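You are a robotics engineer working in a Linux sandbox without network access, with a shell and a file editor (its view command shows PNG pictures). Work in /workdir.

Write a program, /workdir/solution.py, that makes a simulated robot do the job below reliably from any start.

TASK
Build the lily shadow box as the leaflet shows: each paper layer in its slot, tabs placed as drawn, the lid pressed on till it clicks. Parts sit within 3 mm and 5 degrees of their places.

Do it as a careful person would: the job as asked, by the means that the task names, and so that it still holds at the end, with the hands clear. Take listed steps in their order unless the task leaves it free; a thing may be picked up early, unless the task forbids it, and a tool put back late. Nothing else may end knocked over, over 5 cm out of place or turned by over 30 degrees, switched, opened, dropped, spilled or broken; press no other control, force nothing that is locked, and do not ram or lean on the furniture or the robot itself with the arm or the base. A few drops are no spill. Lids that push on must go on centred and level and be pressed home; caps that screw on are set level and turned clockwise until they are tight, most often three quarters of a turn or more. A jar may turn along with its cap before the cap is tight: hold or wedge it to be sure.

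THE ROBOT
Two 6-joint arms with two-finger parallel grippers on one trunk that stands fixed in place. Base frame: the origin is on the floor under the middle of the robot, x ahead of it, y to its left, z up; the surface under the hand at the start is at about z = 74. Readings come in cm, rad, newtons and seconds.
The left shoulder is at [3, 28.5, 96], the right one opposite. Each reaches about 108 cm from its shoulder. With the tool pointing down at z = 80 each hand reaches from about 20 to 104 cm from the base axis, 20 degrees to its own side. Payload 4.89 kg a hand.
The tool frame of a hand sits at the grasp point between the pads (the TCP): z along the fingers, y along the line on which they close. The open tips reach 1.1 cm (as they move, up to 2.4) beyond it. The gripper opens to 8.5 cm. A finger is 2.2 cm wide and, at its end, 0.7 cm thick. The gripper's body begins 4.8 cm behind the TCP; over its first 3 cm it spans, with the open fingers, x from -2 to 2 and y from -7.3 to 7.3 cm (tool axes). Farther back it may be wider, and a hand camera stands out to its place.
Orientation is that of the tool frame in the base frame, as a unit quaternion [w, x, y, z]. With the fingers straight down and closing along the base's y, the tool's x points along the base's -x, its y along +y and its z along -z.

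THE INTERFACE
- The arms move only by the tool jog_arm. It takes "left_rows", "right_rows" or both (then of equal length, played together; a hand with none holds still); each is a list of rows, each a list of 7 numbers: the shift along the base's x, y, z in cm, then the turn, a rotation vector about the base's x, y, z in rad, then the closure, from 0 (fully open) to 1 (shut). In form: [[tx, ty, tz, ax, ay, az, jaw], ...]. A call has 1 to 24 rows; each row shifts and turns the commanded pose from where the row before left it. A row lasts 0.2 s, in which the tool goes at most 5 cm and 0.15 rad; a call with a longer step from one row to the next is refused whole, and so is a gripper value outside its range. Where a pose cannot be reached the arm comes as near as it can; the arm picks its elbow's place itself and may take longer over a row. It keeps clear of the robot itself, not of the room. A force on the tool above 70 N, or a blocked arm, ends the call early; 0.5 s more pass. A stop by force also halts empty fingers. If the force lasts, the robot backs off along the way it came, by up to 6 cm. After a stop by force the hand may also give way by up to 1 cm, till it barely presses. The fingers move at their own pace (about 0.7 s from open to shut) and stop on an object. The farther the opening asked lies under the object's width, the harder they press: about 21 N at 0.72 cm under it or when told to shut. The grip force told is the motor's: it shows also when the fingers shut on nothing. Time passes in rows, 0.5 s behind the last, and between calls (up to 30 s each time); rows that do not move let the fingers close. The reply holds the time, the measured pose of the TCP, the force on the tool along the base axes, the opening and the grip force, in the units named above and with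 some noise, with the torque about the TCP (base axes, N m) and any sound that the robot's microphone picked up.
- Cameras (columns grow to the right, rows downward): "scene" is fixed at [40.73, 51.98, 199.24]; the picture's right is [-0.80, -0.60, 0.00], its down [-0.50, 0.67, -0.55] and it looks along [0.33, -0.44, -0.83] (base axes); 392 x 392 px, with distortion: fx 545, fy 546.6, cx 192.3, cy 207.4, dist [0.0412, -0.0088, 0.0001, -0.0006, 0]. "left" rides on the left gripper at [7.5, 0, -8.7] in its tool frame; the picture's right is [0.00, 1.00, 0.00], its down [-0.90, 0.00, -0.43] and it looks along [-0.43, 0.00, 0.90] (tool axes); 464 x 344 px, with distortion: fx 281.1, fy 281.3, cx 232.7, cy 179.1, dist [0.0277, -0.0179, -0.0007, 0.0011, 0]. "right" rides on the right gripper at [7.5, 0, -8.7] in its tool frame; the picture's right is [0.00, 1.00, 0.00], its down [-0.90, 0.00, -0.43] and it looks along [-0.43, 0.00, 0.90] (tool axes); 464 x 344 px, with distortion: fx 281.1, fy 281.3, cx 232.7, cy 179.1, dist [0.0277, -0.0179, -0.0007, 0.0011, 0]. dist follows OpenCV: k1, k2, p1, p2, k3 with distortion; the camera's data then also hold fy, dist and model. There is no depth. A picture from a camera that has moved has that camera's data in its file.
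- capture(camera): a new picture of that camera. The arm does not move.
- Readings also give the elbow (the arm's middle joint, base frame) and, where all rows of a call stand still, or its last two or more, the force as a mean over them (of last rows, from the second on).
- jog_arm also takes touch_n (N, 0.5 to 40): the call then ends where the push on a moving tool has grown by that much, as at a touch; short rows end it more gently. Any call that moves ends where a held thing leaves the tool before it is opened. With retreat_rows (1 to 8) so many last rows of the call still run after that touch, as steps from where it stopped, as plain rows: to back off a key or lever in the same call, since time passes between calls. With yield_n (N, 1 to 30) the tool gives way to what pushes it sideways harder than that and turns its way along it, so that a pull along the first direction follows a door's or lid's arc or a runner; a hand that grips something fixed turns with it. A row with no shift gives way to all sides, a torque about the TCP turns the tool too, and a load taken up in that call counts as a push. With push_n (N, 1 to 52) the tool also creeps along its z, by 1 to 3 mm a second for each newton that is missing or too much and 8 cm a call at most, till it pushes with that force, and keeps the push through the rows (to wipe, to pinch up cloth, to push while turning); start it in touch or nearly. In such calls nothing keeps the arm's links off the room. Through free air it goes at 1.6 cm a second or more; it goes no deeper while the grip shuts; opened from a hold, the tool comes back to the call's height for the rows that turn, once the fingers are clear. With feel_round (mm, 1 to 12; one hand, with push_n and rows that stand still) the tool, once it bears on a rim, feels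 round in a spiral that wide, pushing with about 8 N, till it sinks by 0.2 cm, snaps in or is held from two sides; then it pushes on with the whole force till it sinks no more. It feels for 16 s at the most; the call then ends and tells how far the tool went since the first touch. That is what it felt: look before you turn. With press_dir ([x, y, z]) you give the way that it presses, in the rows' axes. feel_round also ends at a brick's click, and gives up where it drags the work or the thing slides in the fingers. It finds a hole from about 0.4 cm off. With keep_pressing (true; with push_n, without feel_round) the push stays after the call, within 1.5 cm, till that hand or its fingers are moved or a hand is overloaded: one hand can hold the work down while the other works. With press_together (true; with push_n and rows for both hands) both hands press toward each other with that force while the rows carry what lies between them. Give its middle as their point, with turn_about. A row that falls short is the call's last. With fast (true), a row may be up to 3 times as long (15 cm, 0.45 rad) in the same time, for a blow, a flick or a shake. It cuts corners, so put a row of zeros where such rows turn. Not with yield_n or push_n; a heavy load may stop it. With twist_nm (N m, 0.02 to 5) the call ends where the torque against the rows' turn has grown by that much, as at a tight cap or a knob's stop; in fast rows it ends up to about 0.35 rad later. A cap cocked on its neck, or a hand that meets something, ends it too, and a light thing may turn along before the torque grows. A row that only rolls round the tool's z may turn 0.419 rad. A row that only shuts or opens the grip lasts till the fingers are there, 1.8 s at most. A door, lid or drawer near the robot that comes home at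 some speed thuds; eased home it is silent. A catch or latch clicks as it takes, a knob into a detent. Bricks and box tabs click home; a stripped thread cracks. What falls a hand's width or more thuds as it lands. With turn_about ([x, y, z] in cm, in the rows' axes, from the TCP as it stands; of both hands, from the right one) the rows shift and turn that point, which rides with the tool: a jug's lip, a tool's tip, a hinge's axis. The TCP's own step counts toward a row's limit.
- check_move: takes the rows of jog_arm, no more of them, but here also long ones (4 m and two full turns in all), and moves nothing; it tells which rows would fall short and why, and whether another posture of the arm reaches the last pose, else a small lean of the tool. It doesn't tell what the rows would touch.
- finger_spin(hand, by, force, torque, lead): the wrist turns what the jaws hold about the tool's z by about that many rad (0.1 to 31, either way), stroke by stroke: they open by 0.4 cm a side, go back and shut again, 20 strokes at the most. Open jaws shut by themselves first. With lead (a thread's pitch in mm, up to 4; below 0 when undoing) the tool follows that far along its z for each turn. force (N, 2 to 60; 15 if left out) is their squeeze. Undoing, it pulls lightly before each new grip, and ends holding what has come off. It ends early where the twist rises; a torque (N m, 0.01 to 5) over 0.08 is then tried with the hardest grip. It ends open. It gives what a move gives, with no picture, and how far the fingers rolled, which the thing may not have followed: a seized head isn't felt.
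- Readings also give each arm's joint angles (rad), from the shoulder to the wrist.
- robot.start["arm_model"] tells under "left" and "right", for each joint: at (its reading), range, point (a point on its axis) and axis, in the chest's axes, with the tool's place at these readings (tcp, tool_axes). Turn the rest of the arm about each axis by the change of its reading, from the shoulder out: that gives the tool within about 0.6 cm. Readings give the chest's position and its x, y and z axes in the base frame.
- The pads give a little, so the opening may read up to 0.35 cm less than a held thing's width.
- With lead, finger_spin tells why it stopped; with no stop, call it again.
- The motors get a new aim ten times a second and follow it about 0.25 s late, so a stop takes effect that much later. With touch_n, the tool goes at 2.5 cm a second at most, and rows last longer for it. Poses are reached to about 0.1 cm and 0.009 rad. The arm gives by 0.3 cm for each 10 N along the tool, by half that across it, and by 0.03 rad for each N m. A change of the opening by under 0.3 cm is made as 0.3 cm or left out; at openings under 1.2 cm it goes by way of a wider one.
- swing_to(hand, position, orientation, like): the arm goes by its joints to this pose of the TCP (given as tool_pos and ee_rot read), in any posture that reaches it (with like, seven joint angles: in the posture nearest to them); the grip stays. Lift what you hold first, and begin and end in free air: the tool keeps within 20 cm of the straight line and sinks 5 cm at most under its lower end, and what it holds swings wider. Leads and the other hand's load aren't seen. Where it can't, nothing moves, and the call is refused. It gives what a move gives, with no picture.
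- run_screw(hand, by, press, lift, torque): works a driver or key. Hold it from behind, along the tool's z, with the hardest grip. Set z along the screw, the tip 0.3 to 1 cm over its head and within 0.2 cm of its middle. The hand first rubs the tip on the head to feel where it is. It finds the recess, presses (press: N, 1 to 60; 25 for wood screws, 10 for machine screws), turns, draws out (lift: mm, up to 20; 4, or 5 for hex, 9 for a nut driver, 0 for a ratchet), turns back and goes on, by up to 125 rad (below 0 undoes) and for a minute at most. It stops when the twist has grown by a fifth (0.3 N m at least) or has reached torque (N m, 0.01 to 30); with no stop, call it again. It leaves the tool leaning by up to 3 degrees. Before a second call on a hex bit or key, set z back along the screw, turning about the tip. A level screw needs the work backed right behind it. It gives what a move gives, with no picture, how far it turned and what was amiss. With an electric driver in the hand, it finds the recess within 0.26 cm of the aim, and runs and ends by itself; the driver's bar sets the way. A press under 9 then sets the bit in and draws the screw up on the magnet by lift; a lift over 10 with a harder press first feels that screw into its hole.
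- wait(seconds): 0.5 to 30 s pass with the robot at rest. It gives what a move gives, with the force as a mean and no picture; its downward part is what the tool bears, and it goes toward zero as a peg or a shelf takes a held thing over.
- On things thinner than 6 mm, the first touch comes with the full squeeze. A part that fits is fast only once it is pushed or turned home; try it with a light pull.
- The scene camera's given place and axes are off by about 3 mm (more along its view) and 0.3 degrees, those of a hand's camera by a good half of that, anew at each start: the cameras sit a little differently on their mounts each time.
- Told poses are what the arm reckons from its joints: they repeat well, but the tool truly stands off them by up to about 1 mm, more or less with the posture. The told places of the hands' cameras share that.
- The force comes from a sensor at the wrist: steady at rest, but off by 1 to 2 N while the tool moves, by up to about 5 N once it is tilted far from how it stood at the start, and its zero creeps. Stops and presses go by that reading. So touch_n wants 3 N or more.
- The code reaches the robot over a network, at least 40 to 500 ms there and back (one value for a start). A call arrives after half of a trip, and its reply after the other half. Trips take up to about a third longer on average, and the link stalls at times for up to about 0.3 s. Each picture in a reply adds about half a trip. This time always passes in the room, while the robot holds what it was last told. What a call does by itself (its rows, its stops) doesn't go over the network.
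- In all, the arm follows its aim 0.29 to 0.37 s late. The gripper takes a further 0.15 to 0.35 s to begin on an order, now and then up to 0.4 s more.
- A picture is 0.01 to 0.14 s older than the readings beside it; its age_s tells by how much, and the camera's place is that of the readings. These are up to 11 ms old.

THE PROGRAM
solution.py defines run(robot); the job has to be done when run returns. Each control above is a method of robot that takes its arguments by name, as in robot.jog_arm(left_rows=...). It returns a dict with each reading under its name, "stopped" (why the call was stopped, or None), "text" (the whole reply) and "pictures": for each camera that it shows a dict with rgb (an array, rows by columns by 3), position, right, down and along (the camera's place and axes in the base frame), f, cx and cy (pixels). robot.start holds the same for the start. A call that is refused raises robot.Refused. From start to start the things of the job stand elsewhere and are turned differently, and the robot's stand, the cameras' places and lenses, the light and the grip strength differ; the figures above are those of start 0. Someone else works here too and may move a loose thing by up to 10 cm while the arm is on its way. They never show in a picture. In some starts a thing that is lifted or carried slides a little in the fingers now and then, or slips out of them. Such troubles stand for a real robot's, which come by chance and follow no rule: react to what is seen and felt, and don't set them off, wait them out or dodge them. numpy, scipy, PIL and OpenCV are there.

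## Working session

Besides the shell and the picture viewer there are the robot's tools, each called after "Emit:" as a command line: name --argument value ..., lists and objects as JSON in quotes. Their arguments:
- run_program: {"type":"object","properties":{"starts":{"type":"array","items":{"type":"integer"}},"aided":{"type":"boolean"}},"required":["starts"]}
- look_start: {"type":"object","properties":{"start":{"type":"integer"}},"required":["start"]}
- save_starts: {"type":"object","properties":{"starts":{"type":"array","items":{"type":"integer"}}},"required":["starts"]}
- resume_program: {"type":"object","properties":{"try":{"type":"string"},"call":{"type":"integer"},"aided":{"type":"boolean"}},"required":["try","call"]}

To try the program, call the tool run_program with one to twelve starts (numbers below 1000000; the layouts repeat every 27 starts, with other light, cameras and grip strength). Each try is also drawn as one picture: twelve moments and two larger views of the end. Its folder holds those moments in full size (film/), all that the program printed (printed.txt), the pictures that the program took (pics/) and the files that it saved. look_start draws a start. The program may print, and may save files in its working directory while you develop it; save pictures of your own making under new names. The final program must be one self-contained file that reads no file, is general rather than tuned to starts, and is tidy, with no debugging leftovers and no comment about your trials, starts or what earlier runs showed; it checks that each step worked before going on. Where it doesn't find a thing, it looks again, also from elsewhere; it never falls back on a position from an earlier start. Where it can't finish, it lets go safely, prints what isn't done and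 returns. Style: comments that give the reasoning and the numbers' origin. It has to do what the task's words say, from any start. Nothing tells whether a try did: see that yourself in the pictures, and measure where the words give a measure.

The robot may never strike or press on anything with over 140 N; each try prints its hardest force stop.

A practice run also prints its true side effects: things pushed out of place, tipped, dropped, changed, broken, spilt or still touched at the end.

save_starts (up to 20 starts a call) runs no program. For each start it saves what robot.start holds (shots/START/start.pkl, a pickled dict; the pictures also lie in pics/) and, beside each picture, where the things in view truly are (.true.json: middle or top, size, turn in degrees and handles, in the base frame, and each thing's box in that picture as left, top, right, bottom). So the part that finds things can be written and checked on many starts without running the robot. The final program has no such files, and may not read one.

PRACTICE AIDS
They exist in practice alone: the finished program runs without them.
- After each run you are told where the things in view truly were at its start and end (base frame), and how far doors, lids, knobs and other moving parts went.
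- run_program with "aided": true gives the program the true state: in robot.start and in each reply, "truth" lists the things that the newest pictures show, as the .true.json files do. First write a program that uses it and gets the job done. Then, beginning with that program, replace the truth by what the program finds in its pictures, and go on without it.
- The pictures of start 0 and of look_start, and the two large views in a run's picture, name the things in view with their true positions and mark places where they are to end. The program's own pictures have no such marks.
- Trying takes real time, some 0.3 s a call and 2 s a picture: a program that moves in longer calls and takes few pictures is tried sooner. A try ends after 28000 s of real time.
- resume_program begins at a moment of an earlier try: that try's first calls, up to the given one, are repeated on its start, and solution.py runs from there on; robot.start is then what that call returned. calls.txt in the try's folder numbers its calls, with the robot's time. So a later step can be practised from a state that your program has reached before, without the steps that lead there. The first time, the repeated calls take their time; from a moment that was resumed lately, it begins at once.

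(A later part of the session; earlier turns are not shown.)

```bash
cd /workdir; cat src/50_plan.py; sed -n 1,330p src/60_job.py
```

```text
# ----------------------------------------------------------------------------------------------
# Room on the table. A place is (x, y, yaw).
# ----------------------------------------------------------------------------------------------
def on_table(places):
    x, y, yaw = np.moveaxis(np.asarray(places, float), -1, 0)
    c, s, o = np.cos(yaw), np.sin(yaw), np.zeros_like(yaw)
    return np.moveaxis(np.array([[c, -s, o, x], [s, c, o, y], [o, o, o + 1, o + TABLE_Z], [o, o, o, o + 1]]),
                       (0, 1), (-2, -1))


def place_of(T):
    return np.array([T[0, 3], T[1, 3], yaw_of(T)])


def extent(half, yaw):
    """Half the length and width of a rectangle that is turned by yaw."""
    c, s = np.abs(np.cos(yaw)), np.abs(np.sin(yaw))
    return half[0] * c + half[1] * s, half[0] * s + half[1] * c


def apart(places, half, other, other_half):
    """Gap between rectangles, along the axis that parts them best; below 0 where they overlap."""
    dx, dy, turn = np.moveaxis(places - other, -1, 0)
    gaps = []
    for yaw, own, far in ((places[..., 2], half, other_half), (other[2], other_half, half)):
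        offsets = dx * np.cos(yaw) + dy * np.sin(yaw), dy * np.cos(yaw) - dx * np.sin(yaw)
        gaps += [np.abs(d) - a - b for d, a, b in zip(offsets, own, extent(far, turn))]
    return np.max(gaps, axis=0)


def room(places, half, obstacles, table):
    """Least gap of a footprint to the obstacles ([(place, half)]) and to the table's front and side edges."""
    (front, right, left), (hx, hy) = table, extent(half, places[..., 2])
    edges = [places[..., 0] - hx - front, places[..., 1] - hy - right, left - places[..., 1] - hy]
    return np.min(edges + [apart(places, half, *obstacle) for obstacle in obstacles], axis=0)


def leg(a, b, count):
    """Places from a (left out) to b."""
    return a[..., None, :] + (b - a)[..., None, :] * np.linspace(0, 1, count + 1)[1:, None]


def fine_path(*places):
    """Places through the given ones, no more than 0.8 cm and 0.05 rad apart."""
    legs = [leg(a, b, int(max(np.hypot(*(b - a)[:2]) / 0.8, abs(b - a)[2] / 0.05)) + 1)
            for a, b in zip(places, places[1:])]
    return np.concatenate([[places[0]], *legs])


def out_of_rack(name, T, slant):
    """The tool's way with the layer at T out of the rack, in the rack's frame. The reach shrinks with
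    height, so past the rail the way may slant to the front, by half the gap between the layers at most."""
    grip = T @ tab_grips(name)[0].T
    return [grip, shifted(grip, (0, 0, 2.2)), shifted(grip, (0, -slant * RACK_PITCH / 2, LAYER_HEIGHT + 1.5))]


def plan_slide(hands, grips, path, points):
    """The hand and grip that can follow the path farthest, and for how many of its places."""
    options = []
    for hand, grip in itertools.product(hands, grips):
        poses = on_table(path) @ grip.T
        spare, roll, _ = posture(hand, poses)
        able = (spare > 0.7) & (np.abs(np.unwrap(roll)) < ROLL_LIMIT)
        count = np.append(able, False).argmin()
        if count > 1 and spare_reach(hand, backed(poses[0], 6)) > 0 and grip.T[2, 0] > -0.01:   # camera on top
            options.append((-count, grip.drawback - min(spare[:count].min(), 4), hand, grip))
    for count, _, hand, grip in sorted(options, key=lambda option: option[:2]):
        poses, solids = on_table(path[:-count]) @ grip.T, reaching(grip)[2:]
        if min(arm_clearance(hand, solids, T, points) for T in [*poses[::4], poses[-1]]) > 0.6:
            return hand, grip, -count
    raise Trouble("no hand can get hold of the box or a rack")


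def plan_drag(start, reach, obstacles, table):
    """The shortest straight way for a rack to a place where reach(places) is ample."""
    goals = start + all_of(np.arange(-20, 0.1, 1), np.arange(-10, 10.1, 1), (-0.2, 0, 0.2))
    gaps = room(leg(start, goals, 8), RACK_HALF, obstacles, table)
    able = (reach(goals) > 2) & (gaps.min(axis=1) > min(1, room(start, RACK_HALF, obstacles, table) - 0.1))
    cost = np.linalg.norm((goals - start) * (1, 1, 30), axis=1) + 2 * np.maximum(2.5 - gaps, 0).mean(axis=1)
    if not able.any():
        raise Trouble("there is no room to pull the rack within reach")
    return fine_path(start, goals[able][cost[able].argmin()])


def plan_box(start, reach, obstacles, table):
    """A way for the box, if there is one, to a place where reach(places) is ample. That is as far from
    the table's edge as may be, and square to the robot: there the layers' tight fit across the box
    rests on joints that stand still while they go in."""
    skews = np.radians([-30, -15, 0, 15, 30])
    goals = all_of(table[0] + np.arange(7, 26), np.arange(-26, 27, 2), [*(skews - np.pi / 2), *(skews + np.pi / 2)])
    goals[:, 2] = start[2] + wrap(goals[:, 2] - start[2])
    spare, gaps = reach(goals), room(goals, BAND_HALF, obstacles, table)
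    worth = (np.minimum(spare, 3) + np.minimum(gaps, 4) + 0.2 * goals[:, 0] - 5 * np.abs(np.cos(goals[:, 2]))
             - np.linalg.norm((goals - start) * (0.05, 0.05, 0.5), axis=1))
    worth[(spare < 2) | (gaps < 1.5)] = -np.inf
    # The leaflet stands behind, so the box never swings farther back than it stood.
    back = max(start[0] + extent(BAND_HALF, start[2])[0] + 0.2, WORK_DEPTH)
    least = min(0.8, room(start, BAND_HALF, obstacles, table) - 0.1)
    for goal in goals[np.argsort(-worth)[:min(np.isfinite(worth).sum(), 40)]]:
        vias = all_of(np.linspace(start[0], goal[0], 5), (start[1] + goal[1]) / 2 + np.arange(-14, 15, 2),
                          np.linspace(start[2], goal[2], 5))
        paths = np.concatenate([leg(start, vias, 12), leg(vias, goal, 12)], axis=1)
        gaps = room(paths, BAND_HALF, obstacles, table)
        able = (gaps > least).all(axis=1) & (paths[..., 0] + extent(BAND_HALF, paths[..., 2])[0] < back).all(axis=1)
        length = sum(np.linalg.norm((vias - end) * (1, 1, 8), axis=1) for end in (start, goal))
        cost = 0.1 * length + (np.maximum(3 - gaps, 0) ** 2).mean(axis=1)
        if able.any():
            return fine_path(start, vias[able][cost[able].argmin()], goal)
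    return None


def plan_set_down(hand, grip, start, half, standing, zones, table):
    """A free place for a part that the hand holds, away from the zones and the table's edges, and
    if it can be with nothing standing in the way there."""
    goals = all_of(table[0] + np.arange(6, 29, 2), np.arange(-54, 55, 2), np.radians(np.arange(0, 360, 30)))
    goals[:, 2] = start[2] + wrap(goals[:, 2] - start[2])
    gaps = room(goals, half, standing + zones, table)
    spare = spare_reach(hand, on_table(goals) @ shifted(grip, 3 * Z))
    blocked = room(leg(start, goals, 10), half, standing, (0, -99, 99)).min(axis=1) < 1.5
    cost = np.linalg.norm((goals - start) * (1, 1, 3), axis=1) + 20 * blocked
    cost += 10 * np.maximum(5 - gaps, 0) + 5 * np.maximum(4 - spare, 0) + 1e3 * ((gaps < 1.5) | (spare < 0.5))
    return goals[cost.argmin()]


# ----------------------------------------------------------------------------------------------
# The job.
# ----------------------------------------------------------------------------------------------
SEATS = [pose(BAND_Z[1] * Z, turn * Z) for turn in (0, np.pi)]      # the lid on the box, either way round


class Rack(Body):
    def __init__(self, T):
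        super().__init__(rack_shape(range(4)), T, ON_TABLE)
        self.hand = "left" if T[1, 3] > 0 else "right"
        self.layers = {}                # name: the layer's pose in the rack's frame
        self.pulled = np.zeros(3)       # how far the robot has moved it

    def contents(self):
        return [Body(LAYERS[name], self.T @ T, IN_RACK) for name, T in self.layers.items()]

    def reach(self, places, names, slant=1):
        """The reach to spare in lifting these layers out, with the rack at the places."""
        ways = np.array([T for name in names for T in out_of_rack(name, self.layers[name], slant)])
        return spare_reach(self.hand, on_table(places)[..., None, :, :] @ ways).min(axis=-1)


class Job:
    def __init__(self, robot):
        self.rig = Rig(robot)
        self.arms = self.rig.arms
        self.box = self.lid = self.table = None
        self.layer = None               # the one that is out of its rack and not yet home
        self.racks, self.built, self.closed = [], [], False

    # ---- what stands where -------------------------------------------------------------------

    def free_arms(self):
        return {name: arm for name, arm in self.arms.items() if not arm.load}

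    def bodies(self, but=None):
        """All that is on the table, without one thing and what it holds."""
        held = [arm.load for arm in self.arms.values()]
        bodies = [part for part in (self.lid, self.layer) if part and part is not but and part not in held]
        if but is not self.box:
            bodies += [self.box, *self.layers_in_box()]
        return bodies + [body for rack in self.racks if rack is not but for body in (rack, *rack.contents())]

    def points(self, but=None):
        return np.concatenate([body.points for body in self.bodies(but)])

    def layers_in_box(self):
        return [Body(LAYERS[name], self.box.T @ in_box(name)) for name in self.built]

    def footprints(self, *things):
        return [(place_of(thing.T), RACK_HALF if thing in self.racks else BAND_HALF) for thing in things]

    def overview(self, higher=0):
        """Pictures of the whole table, two by each free hand."""
        views = []
        for arm in self.free_arms().values():
            arm.other.park()
            arm.set_opening(FULL_OPEN)
            for eye, target in (((58, 30, 120), (79, 28, TABLE_Z)), ((62, 8, 118), (86, 6, TABLE_Z))):
                eye = np.add(eye, (higher, -higher, higher))
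                views.append(arm.look(looking(arm.name, eye * (1, arm.side, 1), np.multiply(target, (1, arm.side, 1)))))
            arm.park()
        return views

    def look_round(self, point):
        """Four close pictures of a point, by the nearer free hand."""
        arm = max(self.free_arms().values(), key=lambda arm: arm.side * point[1])
        arm.other.park()
        eyes = point + [(-17, 0, 24), (-2, 17 * arm.side, 25), (9, 0, 28), (-2, -17 * arm.side, 25)]
        return [arm.look(looking(arm.name, eye, point), max(CLEAR_Z, point[2] + 16)) for eye in eyes]

    def survey(self):
        """Find everything, from further viewpoints if need be."""
        for arm in self.arms.values():
            arm.camera.mount = Guess(np.eye(4), MOUNT)
        views = []
        for higher in (0, 6, -5):
            views += self.overview(higher)
            if self.find_all(views):
                self.table = table_edges(views)
                log('table',self.table)
                for arm in self.arms.values():
                    arm.camera.mount = Guess(arm.camera.mount.T)
                return
        raise Trouble("the box, the lid and two racks with eight layers are not all to be seen")

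    def find_all(self, views):
        area = pose((80, 0, TABLE_Z)), (22, 54), np.radians(np.arange(-180, 0, 5))
        self.box = Body(box_shape(), search(box_shape(), views, *area)[0][1], ON_TABLE)
        self.lid = Part("lid", lid_shape(), search(lid_shape(), views, *area)[0][1], SEATS, lid_grips())
        self.racks = [Rack(T) for _, T in search(rack_shape(range(4)), views, *area, count=2, apart=14)]
        # Share the colours out among the places in the racks. The layers of a rack all face one way.
        slots = list(itertools.product(self.racks, range(4)))
        scores = np.array([[[search(LAYERS[name], views, rack.T @ in_rack(place) @ facing, (0.5, 0.5), [0])[0][0]
                             for facing in FACINGS] for name in TABS] for rack, place in slots])
        colours = linear_sum_assignment(-scores.max(axis=2))[1]
        scores = scores[range(8), colours].reshape(2, 4, 2)
        for (rack, place), colour in zip(slots, colours):
            facing = FACINGS[scores[self.racks.index(rack)].sum(axis=0).argmax()]
            rack.layers[list(TABS)[colour]] = in_rack(place) @ facing
        layers = [layer for rack in self.racks for layer in rack.contents()]
        fit(views, [self.box, self.lid, *self.racks], layers)
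        self.face_window(views)
        return scores.max(axis=2).min() > 0.05 and all(b.support > FOUND for b in (self.box, self.lid, *self.racks))

    def face_window(self, views):
        """The box looks alike from both ends, but for the window."""
        vote = window_in_front(views, self.box, self.bodies(but=self.box))
        log('window vote',vote)
        if vote < 0:
            self.box.place(self.box.T @ pose(turn=np.pi * Z), ON_TABLE)

    def find_again(self, thing, views):
        """Fit a thing where it last stood; unless that is sure, also look for it near there, then farther off."""
        last, others = on_table(place_of(thing.T)), self.bodies(but=thing)
        if thing in self.racks:
            thing.shape = rack_shape([round(T[1, 3] / RACK_PITCH + 1.5) for T in thing.layers.values()])

        def guesses():
            yield last
            for half in (13, 28):
                for _, T in search(thing.shape, views, last, (half, half), np.radians(np.arange(-80, 81, 5)), count=3):
                    if all(gap(T, rack.T)[0] > 10 for rack in self.racks if rack is not thing):
                        yield T

        best, support = last, FOUND
        for T in guesses():
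            thing.place(T, ON_TABLE)
            held = thing.contents() if thing in self.racks else self.layers_in_box() if thing is self.box else []
            fit(views, [thing], held + others)
            log('  find',self.nm(thing),place_of(thing.T),'moved %.2f'%gap(last,thing.T)[0],'sup %.2f seen %.0f'%(thing.support,thing.seen),self.err(thing))
            if thing.support > support and thing.seen > 100:
                best, support = thing.T, thing.support
            if support > SURE:
                break
        thing.place(best, ON_TABLE)
        return support > FOUND

    def locate(self, thing, arm):
        """Look at box or rack from where the hand is, else from above, else from all round.
        Returns whether it stands within 1 cm of where it was thought to."""
        last = thing.T
        if self.find_again(thing, [arm.look()]):
            return gap(last, thing.T)[0] < 1 and gap(last, thing.T)[1] < 0.1
        above = looking(arm.name, last[:3, 3] + (-16, 4 * arm.side, 42), last[:3, 3])
        if not (self.find_again(thing, [arm.look(above)]) or self.find_again(thing, self.overview())):
            raise Trouble("the box or a rack is no longer to be seen")
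        return False

    def find_in_slot(self, layer, views):
        """Whether the layer stands in one of the free slots, either way round; if so, it is placed there."""
        scenery = [self.box, *self.layers_in_box()]
        poses = [self.box.T @ in_box(name) @ facing for name in TABS if name not in self.built for facing in FACINGS]
        scores = [tab_shows(layer.name, T, views, scenery) for T in poses]
        best = Body(layer.shape, poses[np.argmax(scores)], (0.1, 0.1, 0.1, 0, 0, 0))
        fit(views, [best], scenery, reaches=(2, 1.5))
        log('  in slot?',layer.name,np.argmax(scores),'%.2f sup %.2f'%(max(scores),best.support),self.off(layer,best.T))
        found = max(scores) > TAB_SHOWS and best.support > FOUND
        if found:
            layer.place(best.prior)
        return found

    def fit_fallen(self, part, views, middle, half):
        """Fit a part that may lie anyhow. Returns whether it was found."""
        if part is self.layer and self.find_in_slot(part, views):
            return True
        scenery = self.bodies(but=part)
        solid = np.concatenate([body.points for body in scenery])
        options = []
        whites = [body for body in (self.box, self.lid) if body is not part]
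        guesses = [part.T, *(self.box.T @ T for T in part.homes)]
        for score, T in search_space(part.shape, views, middle, half, scenery, whites, self.table, guesses):
            body = Body(part.shape, T, ANYHOW, T @ pose(part.shape.middle))
            fit(views, [body], scenery)
            # Nothing lies in the table, in another thing or in the box beside the slots, or hangs in the air.
            near = distances(part.shape.pieces, body.T, solid)
            sunk = TABLE_Z - body.points[over_table(body.points, self.table), 2].min(initial=np.inf)
            overlap = max((near < -0.12).sum() / 60 - 1, 0)     # a fit that is 2 mm off in a rail cuts 60 points
            possible = (-0.5 < near.min(initial=-sunk) < 0.7 and over_table(body.middle, self.table)
                        and distance([cuboid(BOX_INNER, (0, BOX_HEIGHT))], self.box.T, [body.middle]) > 0)
            log('     cand %.2f sup %.2f seen %.0f overlap %.1f'%(score,body.support,body.seen,overlap),possible,self.off(part,body.T))
            options.append(((score + body.support - overlap / 2) * (possible and body.seen > 60 and score > 0.02), body, sunk))
        worth, body, sunk = max(options, key=lambda option: option[0])
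        log('  fallen',part.name,'%.2f sup %.2f'%(worth,body.support),body.middle,self.off(part,body.T))
        if worth > 0 and body.support > FOUND:
            part.place(shifted(body.T, max(sunk, 0) * Z))
        return worth > 0 and body.support > FOUND

    def find_fallen(self, part):
        """Look for a part near where it last was, then all over the table; first from afar, then closely."""
        area = part.middle[:2], (26, 26)
        part.place(shifted(part.T, (TABLE_Z + RACK_PLATE - part.points[:, 2].min()) * Z))
        views = []
        for higher in (0, 6, -5):
            views += self.overview(higher)
            for thing in (self.box, *self.racks):
                self.find_again(thing, views)
            self.fit_fallen(part, views, *area)
            looked_at = part.middle
            views += self.look_round(looked_at)
            if self.fit_fallen(part, views, *area) and (np.linalg.norm(part.middle - looked_at) < 8 or higher):
                return
            area = (self.table[0] + 24, 0), (28, 64)
        raise Trouble(f"the {part} is nowhere to be seen")

    def confirm(self, part, views):
        """Whether a part is where it is thought to be; its pose is refined by the views."""
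        part.place(part.T, NEARLY, part.T @ pose(part.shape.middle))
        fit(views, [part], self.bodies(but=part), reaches=(5, 4, 3, 2, 1.5, 1.5))
        log('  confirm',part.name,'%.2f %.0f'%(part.support,part.seen),part.change,self.off(part,part.T))
        return part.support > FOUND - 0.1

    def sight(self, arm, *others):
        """Fit the arm's load, and other things, in the pictures of both hands, and take the grip as it
        now is. The load may have swung between the pads, so several angles are tried.
        Returns whether the load was made out."""
        views, part, fits = [arm.look(), arm.other.look()], arm.load, []
        if arm.dropped:
            raise Lost
        places = [on_table(place_of(thing.T)) for thing in others]
        scenery = [body for body in self.bodies() if body not in others]
        for swing in (0, 0.12, -0.12, 0.25, -0.25, 0.4, -0.4):
            part.place(arm.T @ pose(turn=swing * Y) @ inverse(arm.grip.T), IN_HAND if arm.grip.working else ANYHOW, arm.T)
            for thing, T in zip(others, places):
                thing.place(T, ON_TABLE)
            fit(views, [part, *others], scenery)
            fits.append((part.support, part.T))
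            log('  sight',part.name,swing,'%.2f'%part.support,['%.2f'%t.support for t in others],part.change,self.off(part,part.T))
            if part.support > SURE:
                break
        support, T = max(fits, key=lambda option: option[0])
        found = support > FOUND
        if found and support < SURE and part is self.layer:
            found = sideways_support(part.shape, T, views, [*scenery, *others]) < support + 0.12
            log('  not sideways',found)
        if found:
            arm.grip = arm.grip._replace(T=inverse(T) @ arm.T)
        part.place(arm.load_pose)
        return found

    def sight_over_box(self, arm):
        if not self.sight(arm, self.box):
            raise Lost

    # ---- carrying layers and the lid, and getting them back when they have fallen ------------

    def go(self, arm, goal, margin=1.5):
        """Up, across and down to the goal, at the least height at which hand and load clear all else."""
        if arm.dropped:
            raise Lost
        other, solids = arm.other, gripper_solids(arm.width)
        points = [self.points(), apply(other.T, gripper_skin(round(other.width)))]
        points = np.concatenate(points + ([apply(other.load_pose, other.load.shape.points)] if other.load else []))

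        def clear(T):
            return (arm_clearance(arm.name, solids, T, points) > margin
                    and (not arm.load or clearance(arm.load.shape.solids, T @ inverse(arm.grip.T), points) > margin))

        for height in np.arange(min(arm.T[2, 3], goal[2, 3]) if arm.load else CLEAR_Z, 116, 0.7):
            over = [raised(arm.name, T, height) for T in (arm.T, goal)]
            if all(map(clear, line(arm.name, *over, 1.5, 0.1))):
                break
        else:
            log('  go: no clear height'); over = [raised(arm.name, T, 108) for T in (arm.T, goal)]
        arm.move(*over, goal, shift=3)

    def rake(self, part, works, cost):
        """Draw a part to where it can be picked up at clearly less than this cost or, if no grip
        reaches it at all, at least nearer. Returns whether that was tried."""
        hands, points, lying = self.free_arms(), self.points(but=part), part.T

        def helps(rake):
            part.place(shifted(lying, rake[2]))
            return plan_pick(part, hands, works, points).cost < cost - 6

        rakes = plan_rake(part, hands, points, self.table)[:4]
        choice = next(filter(helps, rakes), rakes[0] if rakes and np.isinf(cost) else None)
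        part.place(lying)
        log('  rakes',len(rakes),'cost %.1f'%cost,choice and (choice[0],choice[1][:3,3],choice[2],'lean %.2f'%lean(choice[1])))
        if choice:
            arm, T, way = self.arms[choice[0]], *choice[1:]
            arm.other.park()
            arm.set_opening(0)
            self.go(arm, shifted(T, 4 * Z))
            arm.move(T, shift=0.5, touch_n=8)
            arm.jog(np.outer([0] * 10 + [1 / 14] * 14, [*way, 0, 0, 0]), push_n=8, press_dir=[0, 0, -1])
            log('  raked',arm.T[:3,3],arm.force)
            arm.move(raised(arm.name, arm.T, CLEAR_Z))
        return bool(choice)

    def try_grip(self, arm, part, grip):
        """Returns whether the arm has got hold of the part and has eased it free."""
        arm.other.park()
        arm.set_opening(grip.thickness + PLAY)
        self.go(arm, backed(part.T @ grip.T, 6))
        if self.confirm(part, [arm.look()]) and arm.grasp(part, grip):
            arm.load, arm.grip = part, grip
            free = plan_lift(arm.name, part, grip, self.points())
            log('  lift',*step(arm.T,free),arm.width)
            arm.move(free, shift=0.8, turn=0.08, touch_n=12)
            if gap(arm.T, free)[0] < 0.5:
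                return True
            arm.release()
        log('  PICK FAILED',arm.width)
        arm.move(raised(arm.name, arm.T, CLEAR_Z + 6))
        return False

    def pick_up(self, part, works):
        """Returns the arm that holds the part, taken as it lay."""
        failed, rakes = [], 0
        for _ in range(9):
            cost, hand, grip = plan_pick(part, self.free_arms(), works, self.points(but=part), failed)
            if cost > AWKWARD and rakes < 3 and self.rake(part, works, cost):
                rakes += 1
            elif hand:
                log('  pick',part.name,hand,'thick',grip.thickness,'drawback %.1f cost %.1f'%(grip.drawback,cost),grip.T[:3,3],'lean %.2f'%lean(part.T@grip.T))
                failed.append(part.T @ grip.T)
                if self.try_grip(self.arms[hand], part, grip):
                    return self.arms[hand]
            self.find_fallen(part)
        raise Trouble(f"the {part} can't be picked up")

    def hand_over(self, giver, works):
        part, taker = giver.load, giver.other
        if taker.load:
            raise Lost
        T, grip = plan_hand_over(giver, works, self.points(), self.table)
        log('  hand over',apply(T,part.shape.middle),'lean %.2f %.2f'%(lean(T@giver.grip.T),lean(T@grip.T)),'to',grip.thickness,'%.1f'%grip.drawback,grip.working)
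        taker.park()
        self.go(giver, T @ giver.grip.T)
```

```bash
cd /workdir; sed -n 331,710p src/60_job.py
```

```text
        taker.set_opening(grip.thickness + PLAY + 0.6)
        self.go(taker, backed(T @ grip.T, 12))
        self.sight(giver)       # both cameras may see it edge-on; then the grip as planned has to do
        taker.move(backed(part.T @ grip.T, 4), shift=2, touch_n=10)
        if not taker.grasp(part, grip):
            log('  HAND OVER FAILED',taker.width)
            raise Lost
        taker.load, taker.grip = part, grip
        giver.release(back=12)
        giver.park()
        return taker

    def fetch(self, part, rise=None):
        """Get a part that lies anyhow into a working grip; with a rise, into one that reaches so far over
        its home. Returns the arm."""

        def works(hand, grip):
            return grip.working and (rise is None or max(self.reach_over(hand, home @ grip.T, rise) for home in part.homes) > 0.3)

        arm = self.pick_up(part, works)
        for _ in range(4):
            if works(arm.name, arm.grip):
                return arm
            arm = self.hand_over(arm, works)
        raise Lost

    def reach_over(self, hand, T, rise):
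        return spare_reach(hand, self.box.T @ shifted(T, rise * Z))

    def set_down(self, arm, zones=()):
        """Put the load on a free part of the table, the tool straight down, and let it go."""
        part, tool = arm.load, frame((0, 0, 0), X, -Z)
        points = apply(tool @ inverse(arm.grip.T), part.shape.points)
        tool[:3, 3] = -np.array([*(points.min(axis=0) + points.max(axis=0))[:2] / 2, points[:, 2].min()])
        half = LID_HALF if part is self.lid and arm.grip.working else (9, 9)     # anything else will tip over
        standing = self.footprints(self.box, *self.racks, *([] if part is self.lid else [self.lid]))
        start = np.array([*apply(arm.load_pose, part.shape.middle)[:2], yaw_of(arm.T)])
        goal = on_table(plan_set_down(arm.name, tool, start, half, standing, list(zones), self.table)) @ tool
        log('  set down',part.name,goal[:3,3])
        arm.other.park()
        self.go(arm, shifted(goal, 2 * Z), margin=2.5)
        for _ in range(2):
            if arm.T[2, 3] > goal[2, 3] + 0.2:
                arm.move(goal, shift=0.5, touch_n=6)
        part.place(arm.load_pose)
        arm.release(play=3, back=8)

    def let_go(self):
        """Empty both hands: what is still held is set down."""
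        self.rig.call("wait", seconds=1)
        for arm in self.arms.values():
            if arm.load and not arm.dropped:
                with contextlib.suppress(Lost):
                    if not arm.other.load:
                        arm.other.release(back=10)
                    self.set_down(arm)
            if arm.load:
                log('LOST',arm.load.name,arm.T[:3,3])
                arm.load.place(arm.load_pose)
                arm.release(play=3, back=3)
        for arm in self.arms.values():
            arm.move(raised(arm.name, arm.T, CLEAR_Z + 10))
            arm.park()

    # ---- making room: the arms reach only the near part of the table from straight above -----

    def slide(self, thing, path, grips, lift):
        """Move box or rack along the path, as far as one grip allows. Returns how far it went."""
        hand, grip, count = plan_slide(self.free_arms(), grips, path, self.points(but=thing))
        arm = self.arms[hand]
        log('slide',self.nm(thing),hand,count,len(path),path[0],path[-1])
        arm.other.park()
        arm.set_opening(grip.thickness + PLAY + 0.4)
        arm.travel(raised(hand, backed(thing.T @ grip.T, 16)))
        arm.move(backed(thing.T @ grip.T, 6), shift=2, touch_n=8)
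        in_place = self.locate(thing, arm)
        before = place_of(thing.T)
        if in_place and arm.grasp(thing, grip):
            poses = [shifted(T, lift * Z) @ grip.T for T in [thing.T, *on_table(path[1:count])]]
            arm.follow(poses, touch_n=20)
            arm.move(shifted(arm.T, (poses[-1][2, 3] - lift - arm.T[2, 3]) * Z), shift=0.3)
            thing.place(arm.T @ inverse(grip.T), ON_TABLE)
            arm.release(play=PLAY + 0.4 + grip.thickness - arm.width, back=6)
            self.locate(thing, arm)
        if arm.T[2, 3] < CLEAR_Z:
            arm.move(raised(hand, backed(arm.T, 10)))
        moved = place_of(thing.T) - before
        return np.array([*moved[:2], wrap(moved[2])])

    def clear_lid(self, zones):
        """Set the lid aside if it lies in one of the zones ([(place, half)]), or anyhow but flat on the table."""
        for _ in range(6):
            flat = self.lid.T[2, 2] > 0.99 and self.lid.T[2, 3] < TABLE_Z + 0.5
            if self.closed or flat and min(apart(place_of(self.lid.T), LID_HALF, *zone) for zone in zones) > 1.4:
                return
            # A rack that is yet to be pulled nearer needs room for that, and for the hand at its side.
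            later = [(place_of(rack.T) - (3, 0, 0), np.add(RACK_HALF, (7, 3))) for rack in self.racks
                     if rack.layers and rack.reach(place_of(rack.T), rack.layers) < 1]
            try:
                arm = self.fetch(self.lid)
                self.set_down(arm, zones + later)
                if self.find_again(self.lid, [arm.look()]):
                    continue
            except Lost:
                self.let_go()
            self.find_fallen(self.lid)
        raise Trouble("the lid can't be got out of the way")

    def box_reach(self, places, both):
        """The reach to spare with the layers over their slots, for the hands on their sides. It is
        better if both hands reach, as either may have to bring a layer that has fallen."""
        over = {name: on_table(places) @ shifted(in_box(name), (RIM_RISE + 2.5) * Z) @ tab_grips(name)[0].T for name in TABS}
        spares = np.min([[posture(hand, T).spare + 1 for hand in SIDE] for T in over.values()], axis=0)
        return np.min([spares.min(axis=0) if both else spares.max(axis=0)]
                      + [spare_reach(rack.hand, over[name]) for rack in self.racks for name in rack.layers], axis=0)

    def bring_box(self):
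        """Draw the box to where the hands reach it."""
        for _ in range(6):
            start = place_of(self.box.T)
            for both in (True, False):
                if self.box_reach(start, both) > 1.3 and abs(np.cos(start[2])) < 0.6:
                    return
                path = plan_box(start, lambda places: self.box_reach(places, both), self.footprints(*self.racks), self.table)
                if path is not None:
                    break
            else:
                break
            if self.lid not in [arm.load for arm in self.arms.values()]:
                self.clear_lid([(place, BAND_HALF) for place in path[::-2]] + [(path[-1], np.add(BAND_HALF, 2))])
            self.slide(self.box, path, box_grips(), lift=0.5)
        raise Trouble("the box can't be brought within reach")

    def pull_rack(self, rack, path):
        self.clear_lid([(place, RACK_HALF) for place in path[::-2]])
        outer = [grip for grip in rack_grips() if (rack.T @ grip.T)[1, 2] * SIDE[rack.hand] < 0]
        rack.pulled += self.slide(rack, path, outer, lift=0)

    def bring_rack(self, rack, name):
        """If the layer is out of reach, pull the rack so near that all in it are within."""
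        for _ in range(5):
            start = place_of(rack.T)
            if rack.reach(start, [name]) > 0.7:
                return
            others = self.footprints(self.box, *(other for other in self.racks if other is not rack))
            self.pull_rack(rack, plan_drag(start, lambda places: rack.reach(places, rack.layers), others, self.table))
        raise Trouble("a rack can't be brought within reach")

    def put_rack_back(self, rack):
        for _ in range(4):
            if np.hypot(*rack.pulled[:2]) < 2 and abs(rack.pulled[2]) < 0.2:
                return
            start = place_of(rack.T)
            self.pull_rack(rack, fine_path(start, start - rack.pulled))
        raise Trouble("a rack is not back in its place")

    # ---- building ----------------------------------------------------------------------------

    def watch_pose(self, arm):
        """From here a hand sees the rim and, between its open fingers, the face of what is held over it."""
        middle = self.box.T[:3, 3] + BOX_HEIGHT * Z
        return looking(arm.name, middle + (-26, 7 * arm.side, 16), middle + 3 * Z)

    def calibrate(self):
        """Fit the cameras' mounts to the box as seen with the wrists rolled to several angles."""
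        views = []
        for arm in self.arms.values():
            arm.other.park()
            arm.set_opening(FULL_OPEN)
            arm.camera.mount = Guess(np.eye(4), MOUNT)
            views += [arm.look(raised(arm.name, self.box.T @ frame((2 * sign, 0, 26), sign * X, -Z))) for sign in (1, -1)]
            views.append(arm.look(self.watch_pose(arm)))
        found = self.find_again(self.box, views)
        for arm in self.arms.values():
            arm.camera.mount = Guess(arm.camera.mount.T)
        if not found:
            raise Trouble("the box is not where it was put")
        self.face_window(views)

    def hold_over_box(self, arm, T):
        """Carry the load to T in the box's frame, and sight both. If the box has been moved, follow it."""
        watcher = arm.other
        for _ in range(4):
            watcher.park()
            self.go(arm, raised(arm.name, self.box.T @ T @ arm.grip.T), margin=2)
            watcher.set_opening(FULL_OPEN)
            watcher.travel(self.watch_pose(watcher))
            last = self.box.T
            self.sight_over_box(arm)
            if self.box.support > FOUND and gap(last, self.box.T)[0] < 1:
                return
            self.box.place(last)
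            self.locate(self.box, watcher)
            self.bring_box()
            if not arm.load:
                raise Lost
        raise Trouble("the box doesn't stay in its place")

    def off_home(self, part, T):
        """How far a part at T is from home, along its own axes, at its worst corners."""
        corners = all_of(*np.transpose(part.shape.solids[0]))
        offs = [apply(inverse(self.box.T @ home) @ T, corners) - corners for home in part.homes]
        return min((off[np.abs(off).argmax(axis=0), range(3)] for off in offs), key=np.linalg.norm)

    def lies_home(self, part):
        return np.abs(self.off_home(part, part.T)).max() < 0.4

    def is_home(self, part):
        """Whether both hands' cameras, from where they are, show the part in its place in the box."""
        views = [arm.look() for arm in self.arms.values()]
        if not self.find_again(self.box, views):
            return False
        home = min((self.box.T @ home for home in part.homes), key=lambda T: gap(T, part.T)[1])
        if part is self.layer:
            shows = tab_shows(part.name, home, views, [self.box, *self.layers_in_box()])
            log('  home?',part.name,'%.2f'%shows,self.off(part,home))
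            return shows > TAB_SHOWS
        part.place(home, (0.4, 0.4, 0.4, 0.005, 0.005, 0.01))
        fit(views, [part], reaches=(6, 4, 3, 2, 1.5, 1.5))
        log('  home?',part.name,'%.2f %.0f'%(part.support,part.seen),self.off_home(part,part.T))
        return part.support > FOUND and self.lies_home(part)

    def take_from_rack(self, rack, name):
        """Returns the arm that has lifted the layer out of its rack."""
        grip = tab_grips(name)[0]
        for _ in range(6):
            self.bring_rack(rack, name)
            arm = self.arms[rack.hand]
            arm.other.park()
            arm.set_opening(grip.thickness + PLAY + 0.4)
            arm.travel(raised(arm.name, backed(rack.T @ rack.layers[name] @ grip.T, 4)))
            if self.locate(rack, arm):
                break
        else:
            raise Trouble("a rack doesn't stay in its place")
        slant = next((slant for slant in (0, 0.3, 0.6) if rack.reach(place_of(rack.T), [name], slant) > 0.7), 1)
        way = [rack.T @ T for T in out_of_rack(name, rack.layers[name], slant)]
        self.layer = Part(name, LAYERS[name], rack.T @ rack.layers.pop(name), [in_box(name)], layer_grips(name))
        if not arm.grasp(self.layer, grip):
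            raise Lost
        arm.load, arm.grip = self.layer, grip
        log('took',name,slant,arm.width)
        arm.move(way[1], shift=1)
        arm.move(way[2], shift=3)
        return arm

    def insert_layer(self, arm):
        """Bring the layer's foot over its slot, feel it in, look whether it is in the right one, and
        lower it till it stands."""
        layer, home = arm.load, arm.load.homes[0]

        def over(rise):
            return self.box.T @ shifted(home, rise * Z) @ arm.grip.T

        def off():
            return self.off_home(layer, arm.load_pose)

        self.hold_over_box(arm, shifted(home, (RIM_RISE + 3.9) * Z))
        for _ in range(6):
            arm.move(over(RIM_RISE + 2.5))
            arm.move(over(RIM_RISE + 0.6), shift=1, touch_n=5)
            self.sight_over_box(arm)
            for _ in range(5):
                log('    off',off())
                if abs(off()[0]) < 0.06 and abs(off()[2]) < 0.1:
                    break
                arm.move(over(RIM_RISE + 0.6), touch_n=8)
            arm.move(shifted(arm.T, -2.2 * Z), shift=0.3, touch_n=5)
            log('    entered',off(),arm.force)
            self.sight_over_box(arm)
            if off()[1] < RIM_RISE - 0.8 and abs(off()[2]) < 0.35:
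                break
            arm.move(shifted(arm.T, (RIM_RISE + 1 - off()[1]) * Z), shift=1)
        else:
            raise Lost
        arm.other.move(backed(arm.other.T, 11))
        for _ in range(4):
            arm.move(over(-0.15), shift=0.6, touch_n=6)
            log('    down',off(),arm.force)
            if off()[1] < 0.3:
                break
        layer.place(arm.load_pose)
        arm.release(play=0.9, back=8)
        arm.set_opening(FULL_OPEN)

    def build_in(self, name):
        rack = next(rack for rack in self.racks if name in rack.layers)
        for _ in range(7):
            with contextlib.suppress(Lost):
                self.insert_layer(self.fetch(self.layer, RIM_RISE + 2) if self.layer else self.take_from_rack(rack, name))
                if self.is_home(self.layer):
                    break
            self.let_go()
            self.find_fallen(self.layer)
            if self.lies_home(self.layer):
                break
        else:
            raise Trouble(f"the {name} layer doesn't go into its slot")
        self.built.append(name)
        self.layer = None

    def press_lid(self, arm):
        """Set the lid on the box, centred and level, and press it home. Returns whether it clicked."""
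        seat = max(SEATS, key=lambda T: min(self.reach_over(arm.name, T @ arm.grip.T, 3.5), 2)
                   - 0.1 * abs(posture(arm.name, self.box.T @ T @ arm.grip.T).roll - posture(arm.name, arm.T).roll))

        def over(rise):
            return self.box.T @ shifted(seat, rise * Z) @ arm.grip.T

        def height():
            return arm.T[2, 3] - over(0)[2, 3]

        self.hold_over_box(arm, shifted(seat, 4.7 * Z))
        clicked = False
        for push in (25, 30, 35, 35):       # it snaps at about 15 N
            arm.move(over(3))
            for _ in range(3):
                arm.move(over(1.3), shift=1, touch_n=5)
                self.sight_over_box(arm)
            arm.move(over(1.3))
            for _ in range(3):
                if height() > 0.35:
                    arm.move(over(-0.2), shift=0.3, touch_n=6)
            log('  lid touch',height(),arm.force)
            if height() < 0.5:              # else it stands on the rim, 0.8 cm up
                arm.jog(np.zeros((10, 6)), push_n=push, press_dir=[0, 0, -1])
                clicked = any(sound in self.rig.reply["text"] for sound in ("snap", "click")) or self.lid_holds(arm)
                log('  lid pressed',height(),arm.force,clicked)
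            if clicked:
                self.lid.place(self.box.T @ seat)
                arm.release(play=3, back=8)
                arm.set_opening(FULL_OPEN)
                break
        return clicked

    def lid_holds(self, arm):
        """A light pull: a lid that is fast takes the box's 4.5 N along."""
        start = arm.T
        arm.move(shifted(start, 0.9 * Z), shift=0.3)
        arm.jog(np.zeros((3, 6)))
        pull = arm.force[2]
        arm.move(shifted(start, 0.4 * Z), shift=0.3, touch_n=10)
        return pull < -3.5

    def close_lid(self):
        for _ in range(7):
            clicked = False
            with contextlib.suppress(Lost):
                clicked = self.press_lid(self.fetch(self.lid, 3))
                if clicked and self.is_home(self.lid):
                    break
            self.let_go()
            self.find_fallen(self.lid)
            if clicked and self.lies_home(self.lid):
                break
        else:
            raise Trouble("the lid doesn't go on")
        self.closed = True

    def build(self):
        self.survey()
        self.bring_box()
        self.calibrate()
        for name in TABS:
            self.build_in(name)
        self.close_lid()
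        for rack in self.racks:
            self.put_rack_back(rack)


def run(robot):
    job = Job(robot)
    try:
        job.build()
    except (Trouble, robot.Refused) as trouble:
        left = [f"{name} layer" for name in TABS if name not in job.built] + ["lid"] * (not job.closed)
        print(f"Not done: {trouble}. Not in place: {', '.join(left) or 'no part'}.")
    job.let_go()
```

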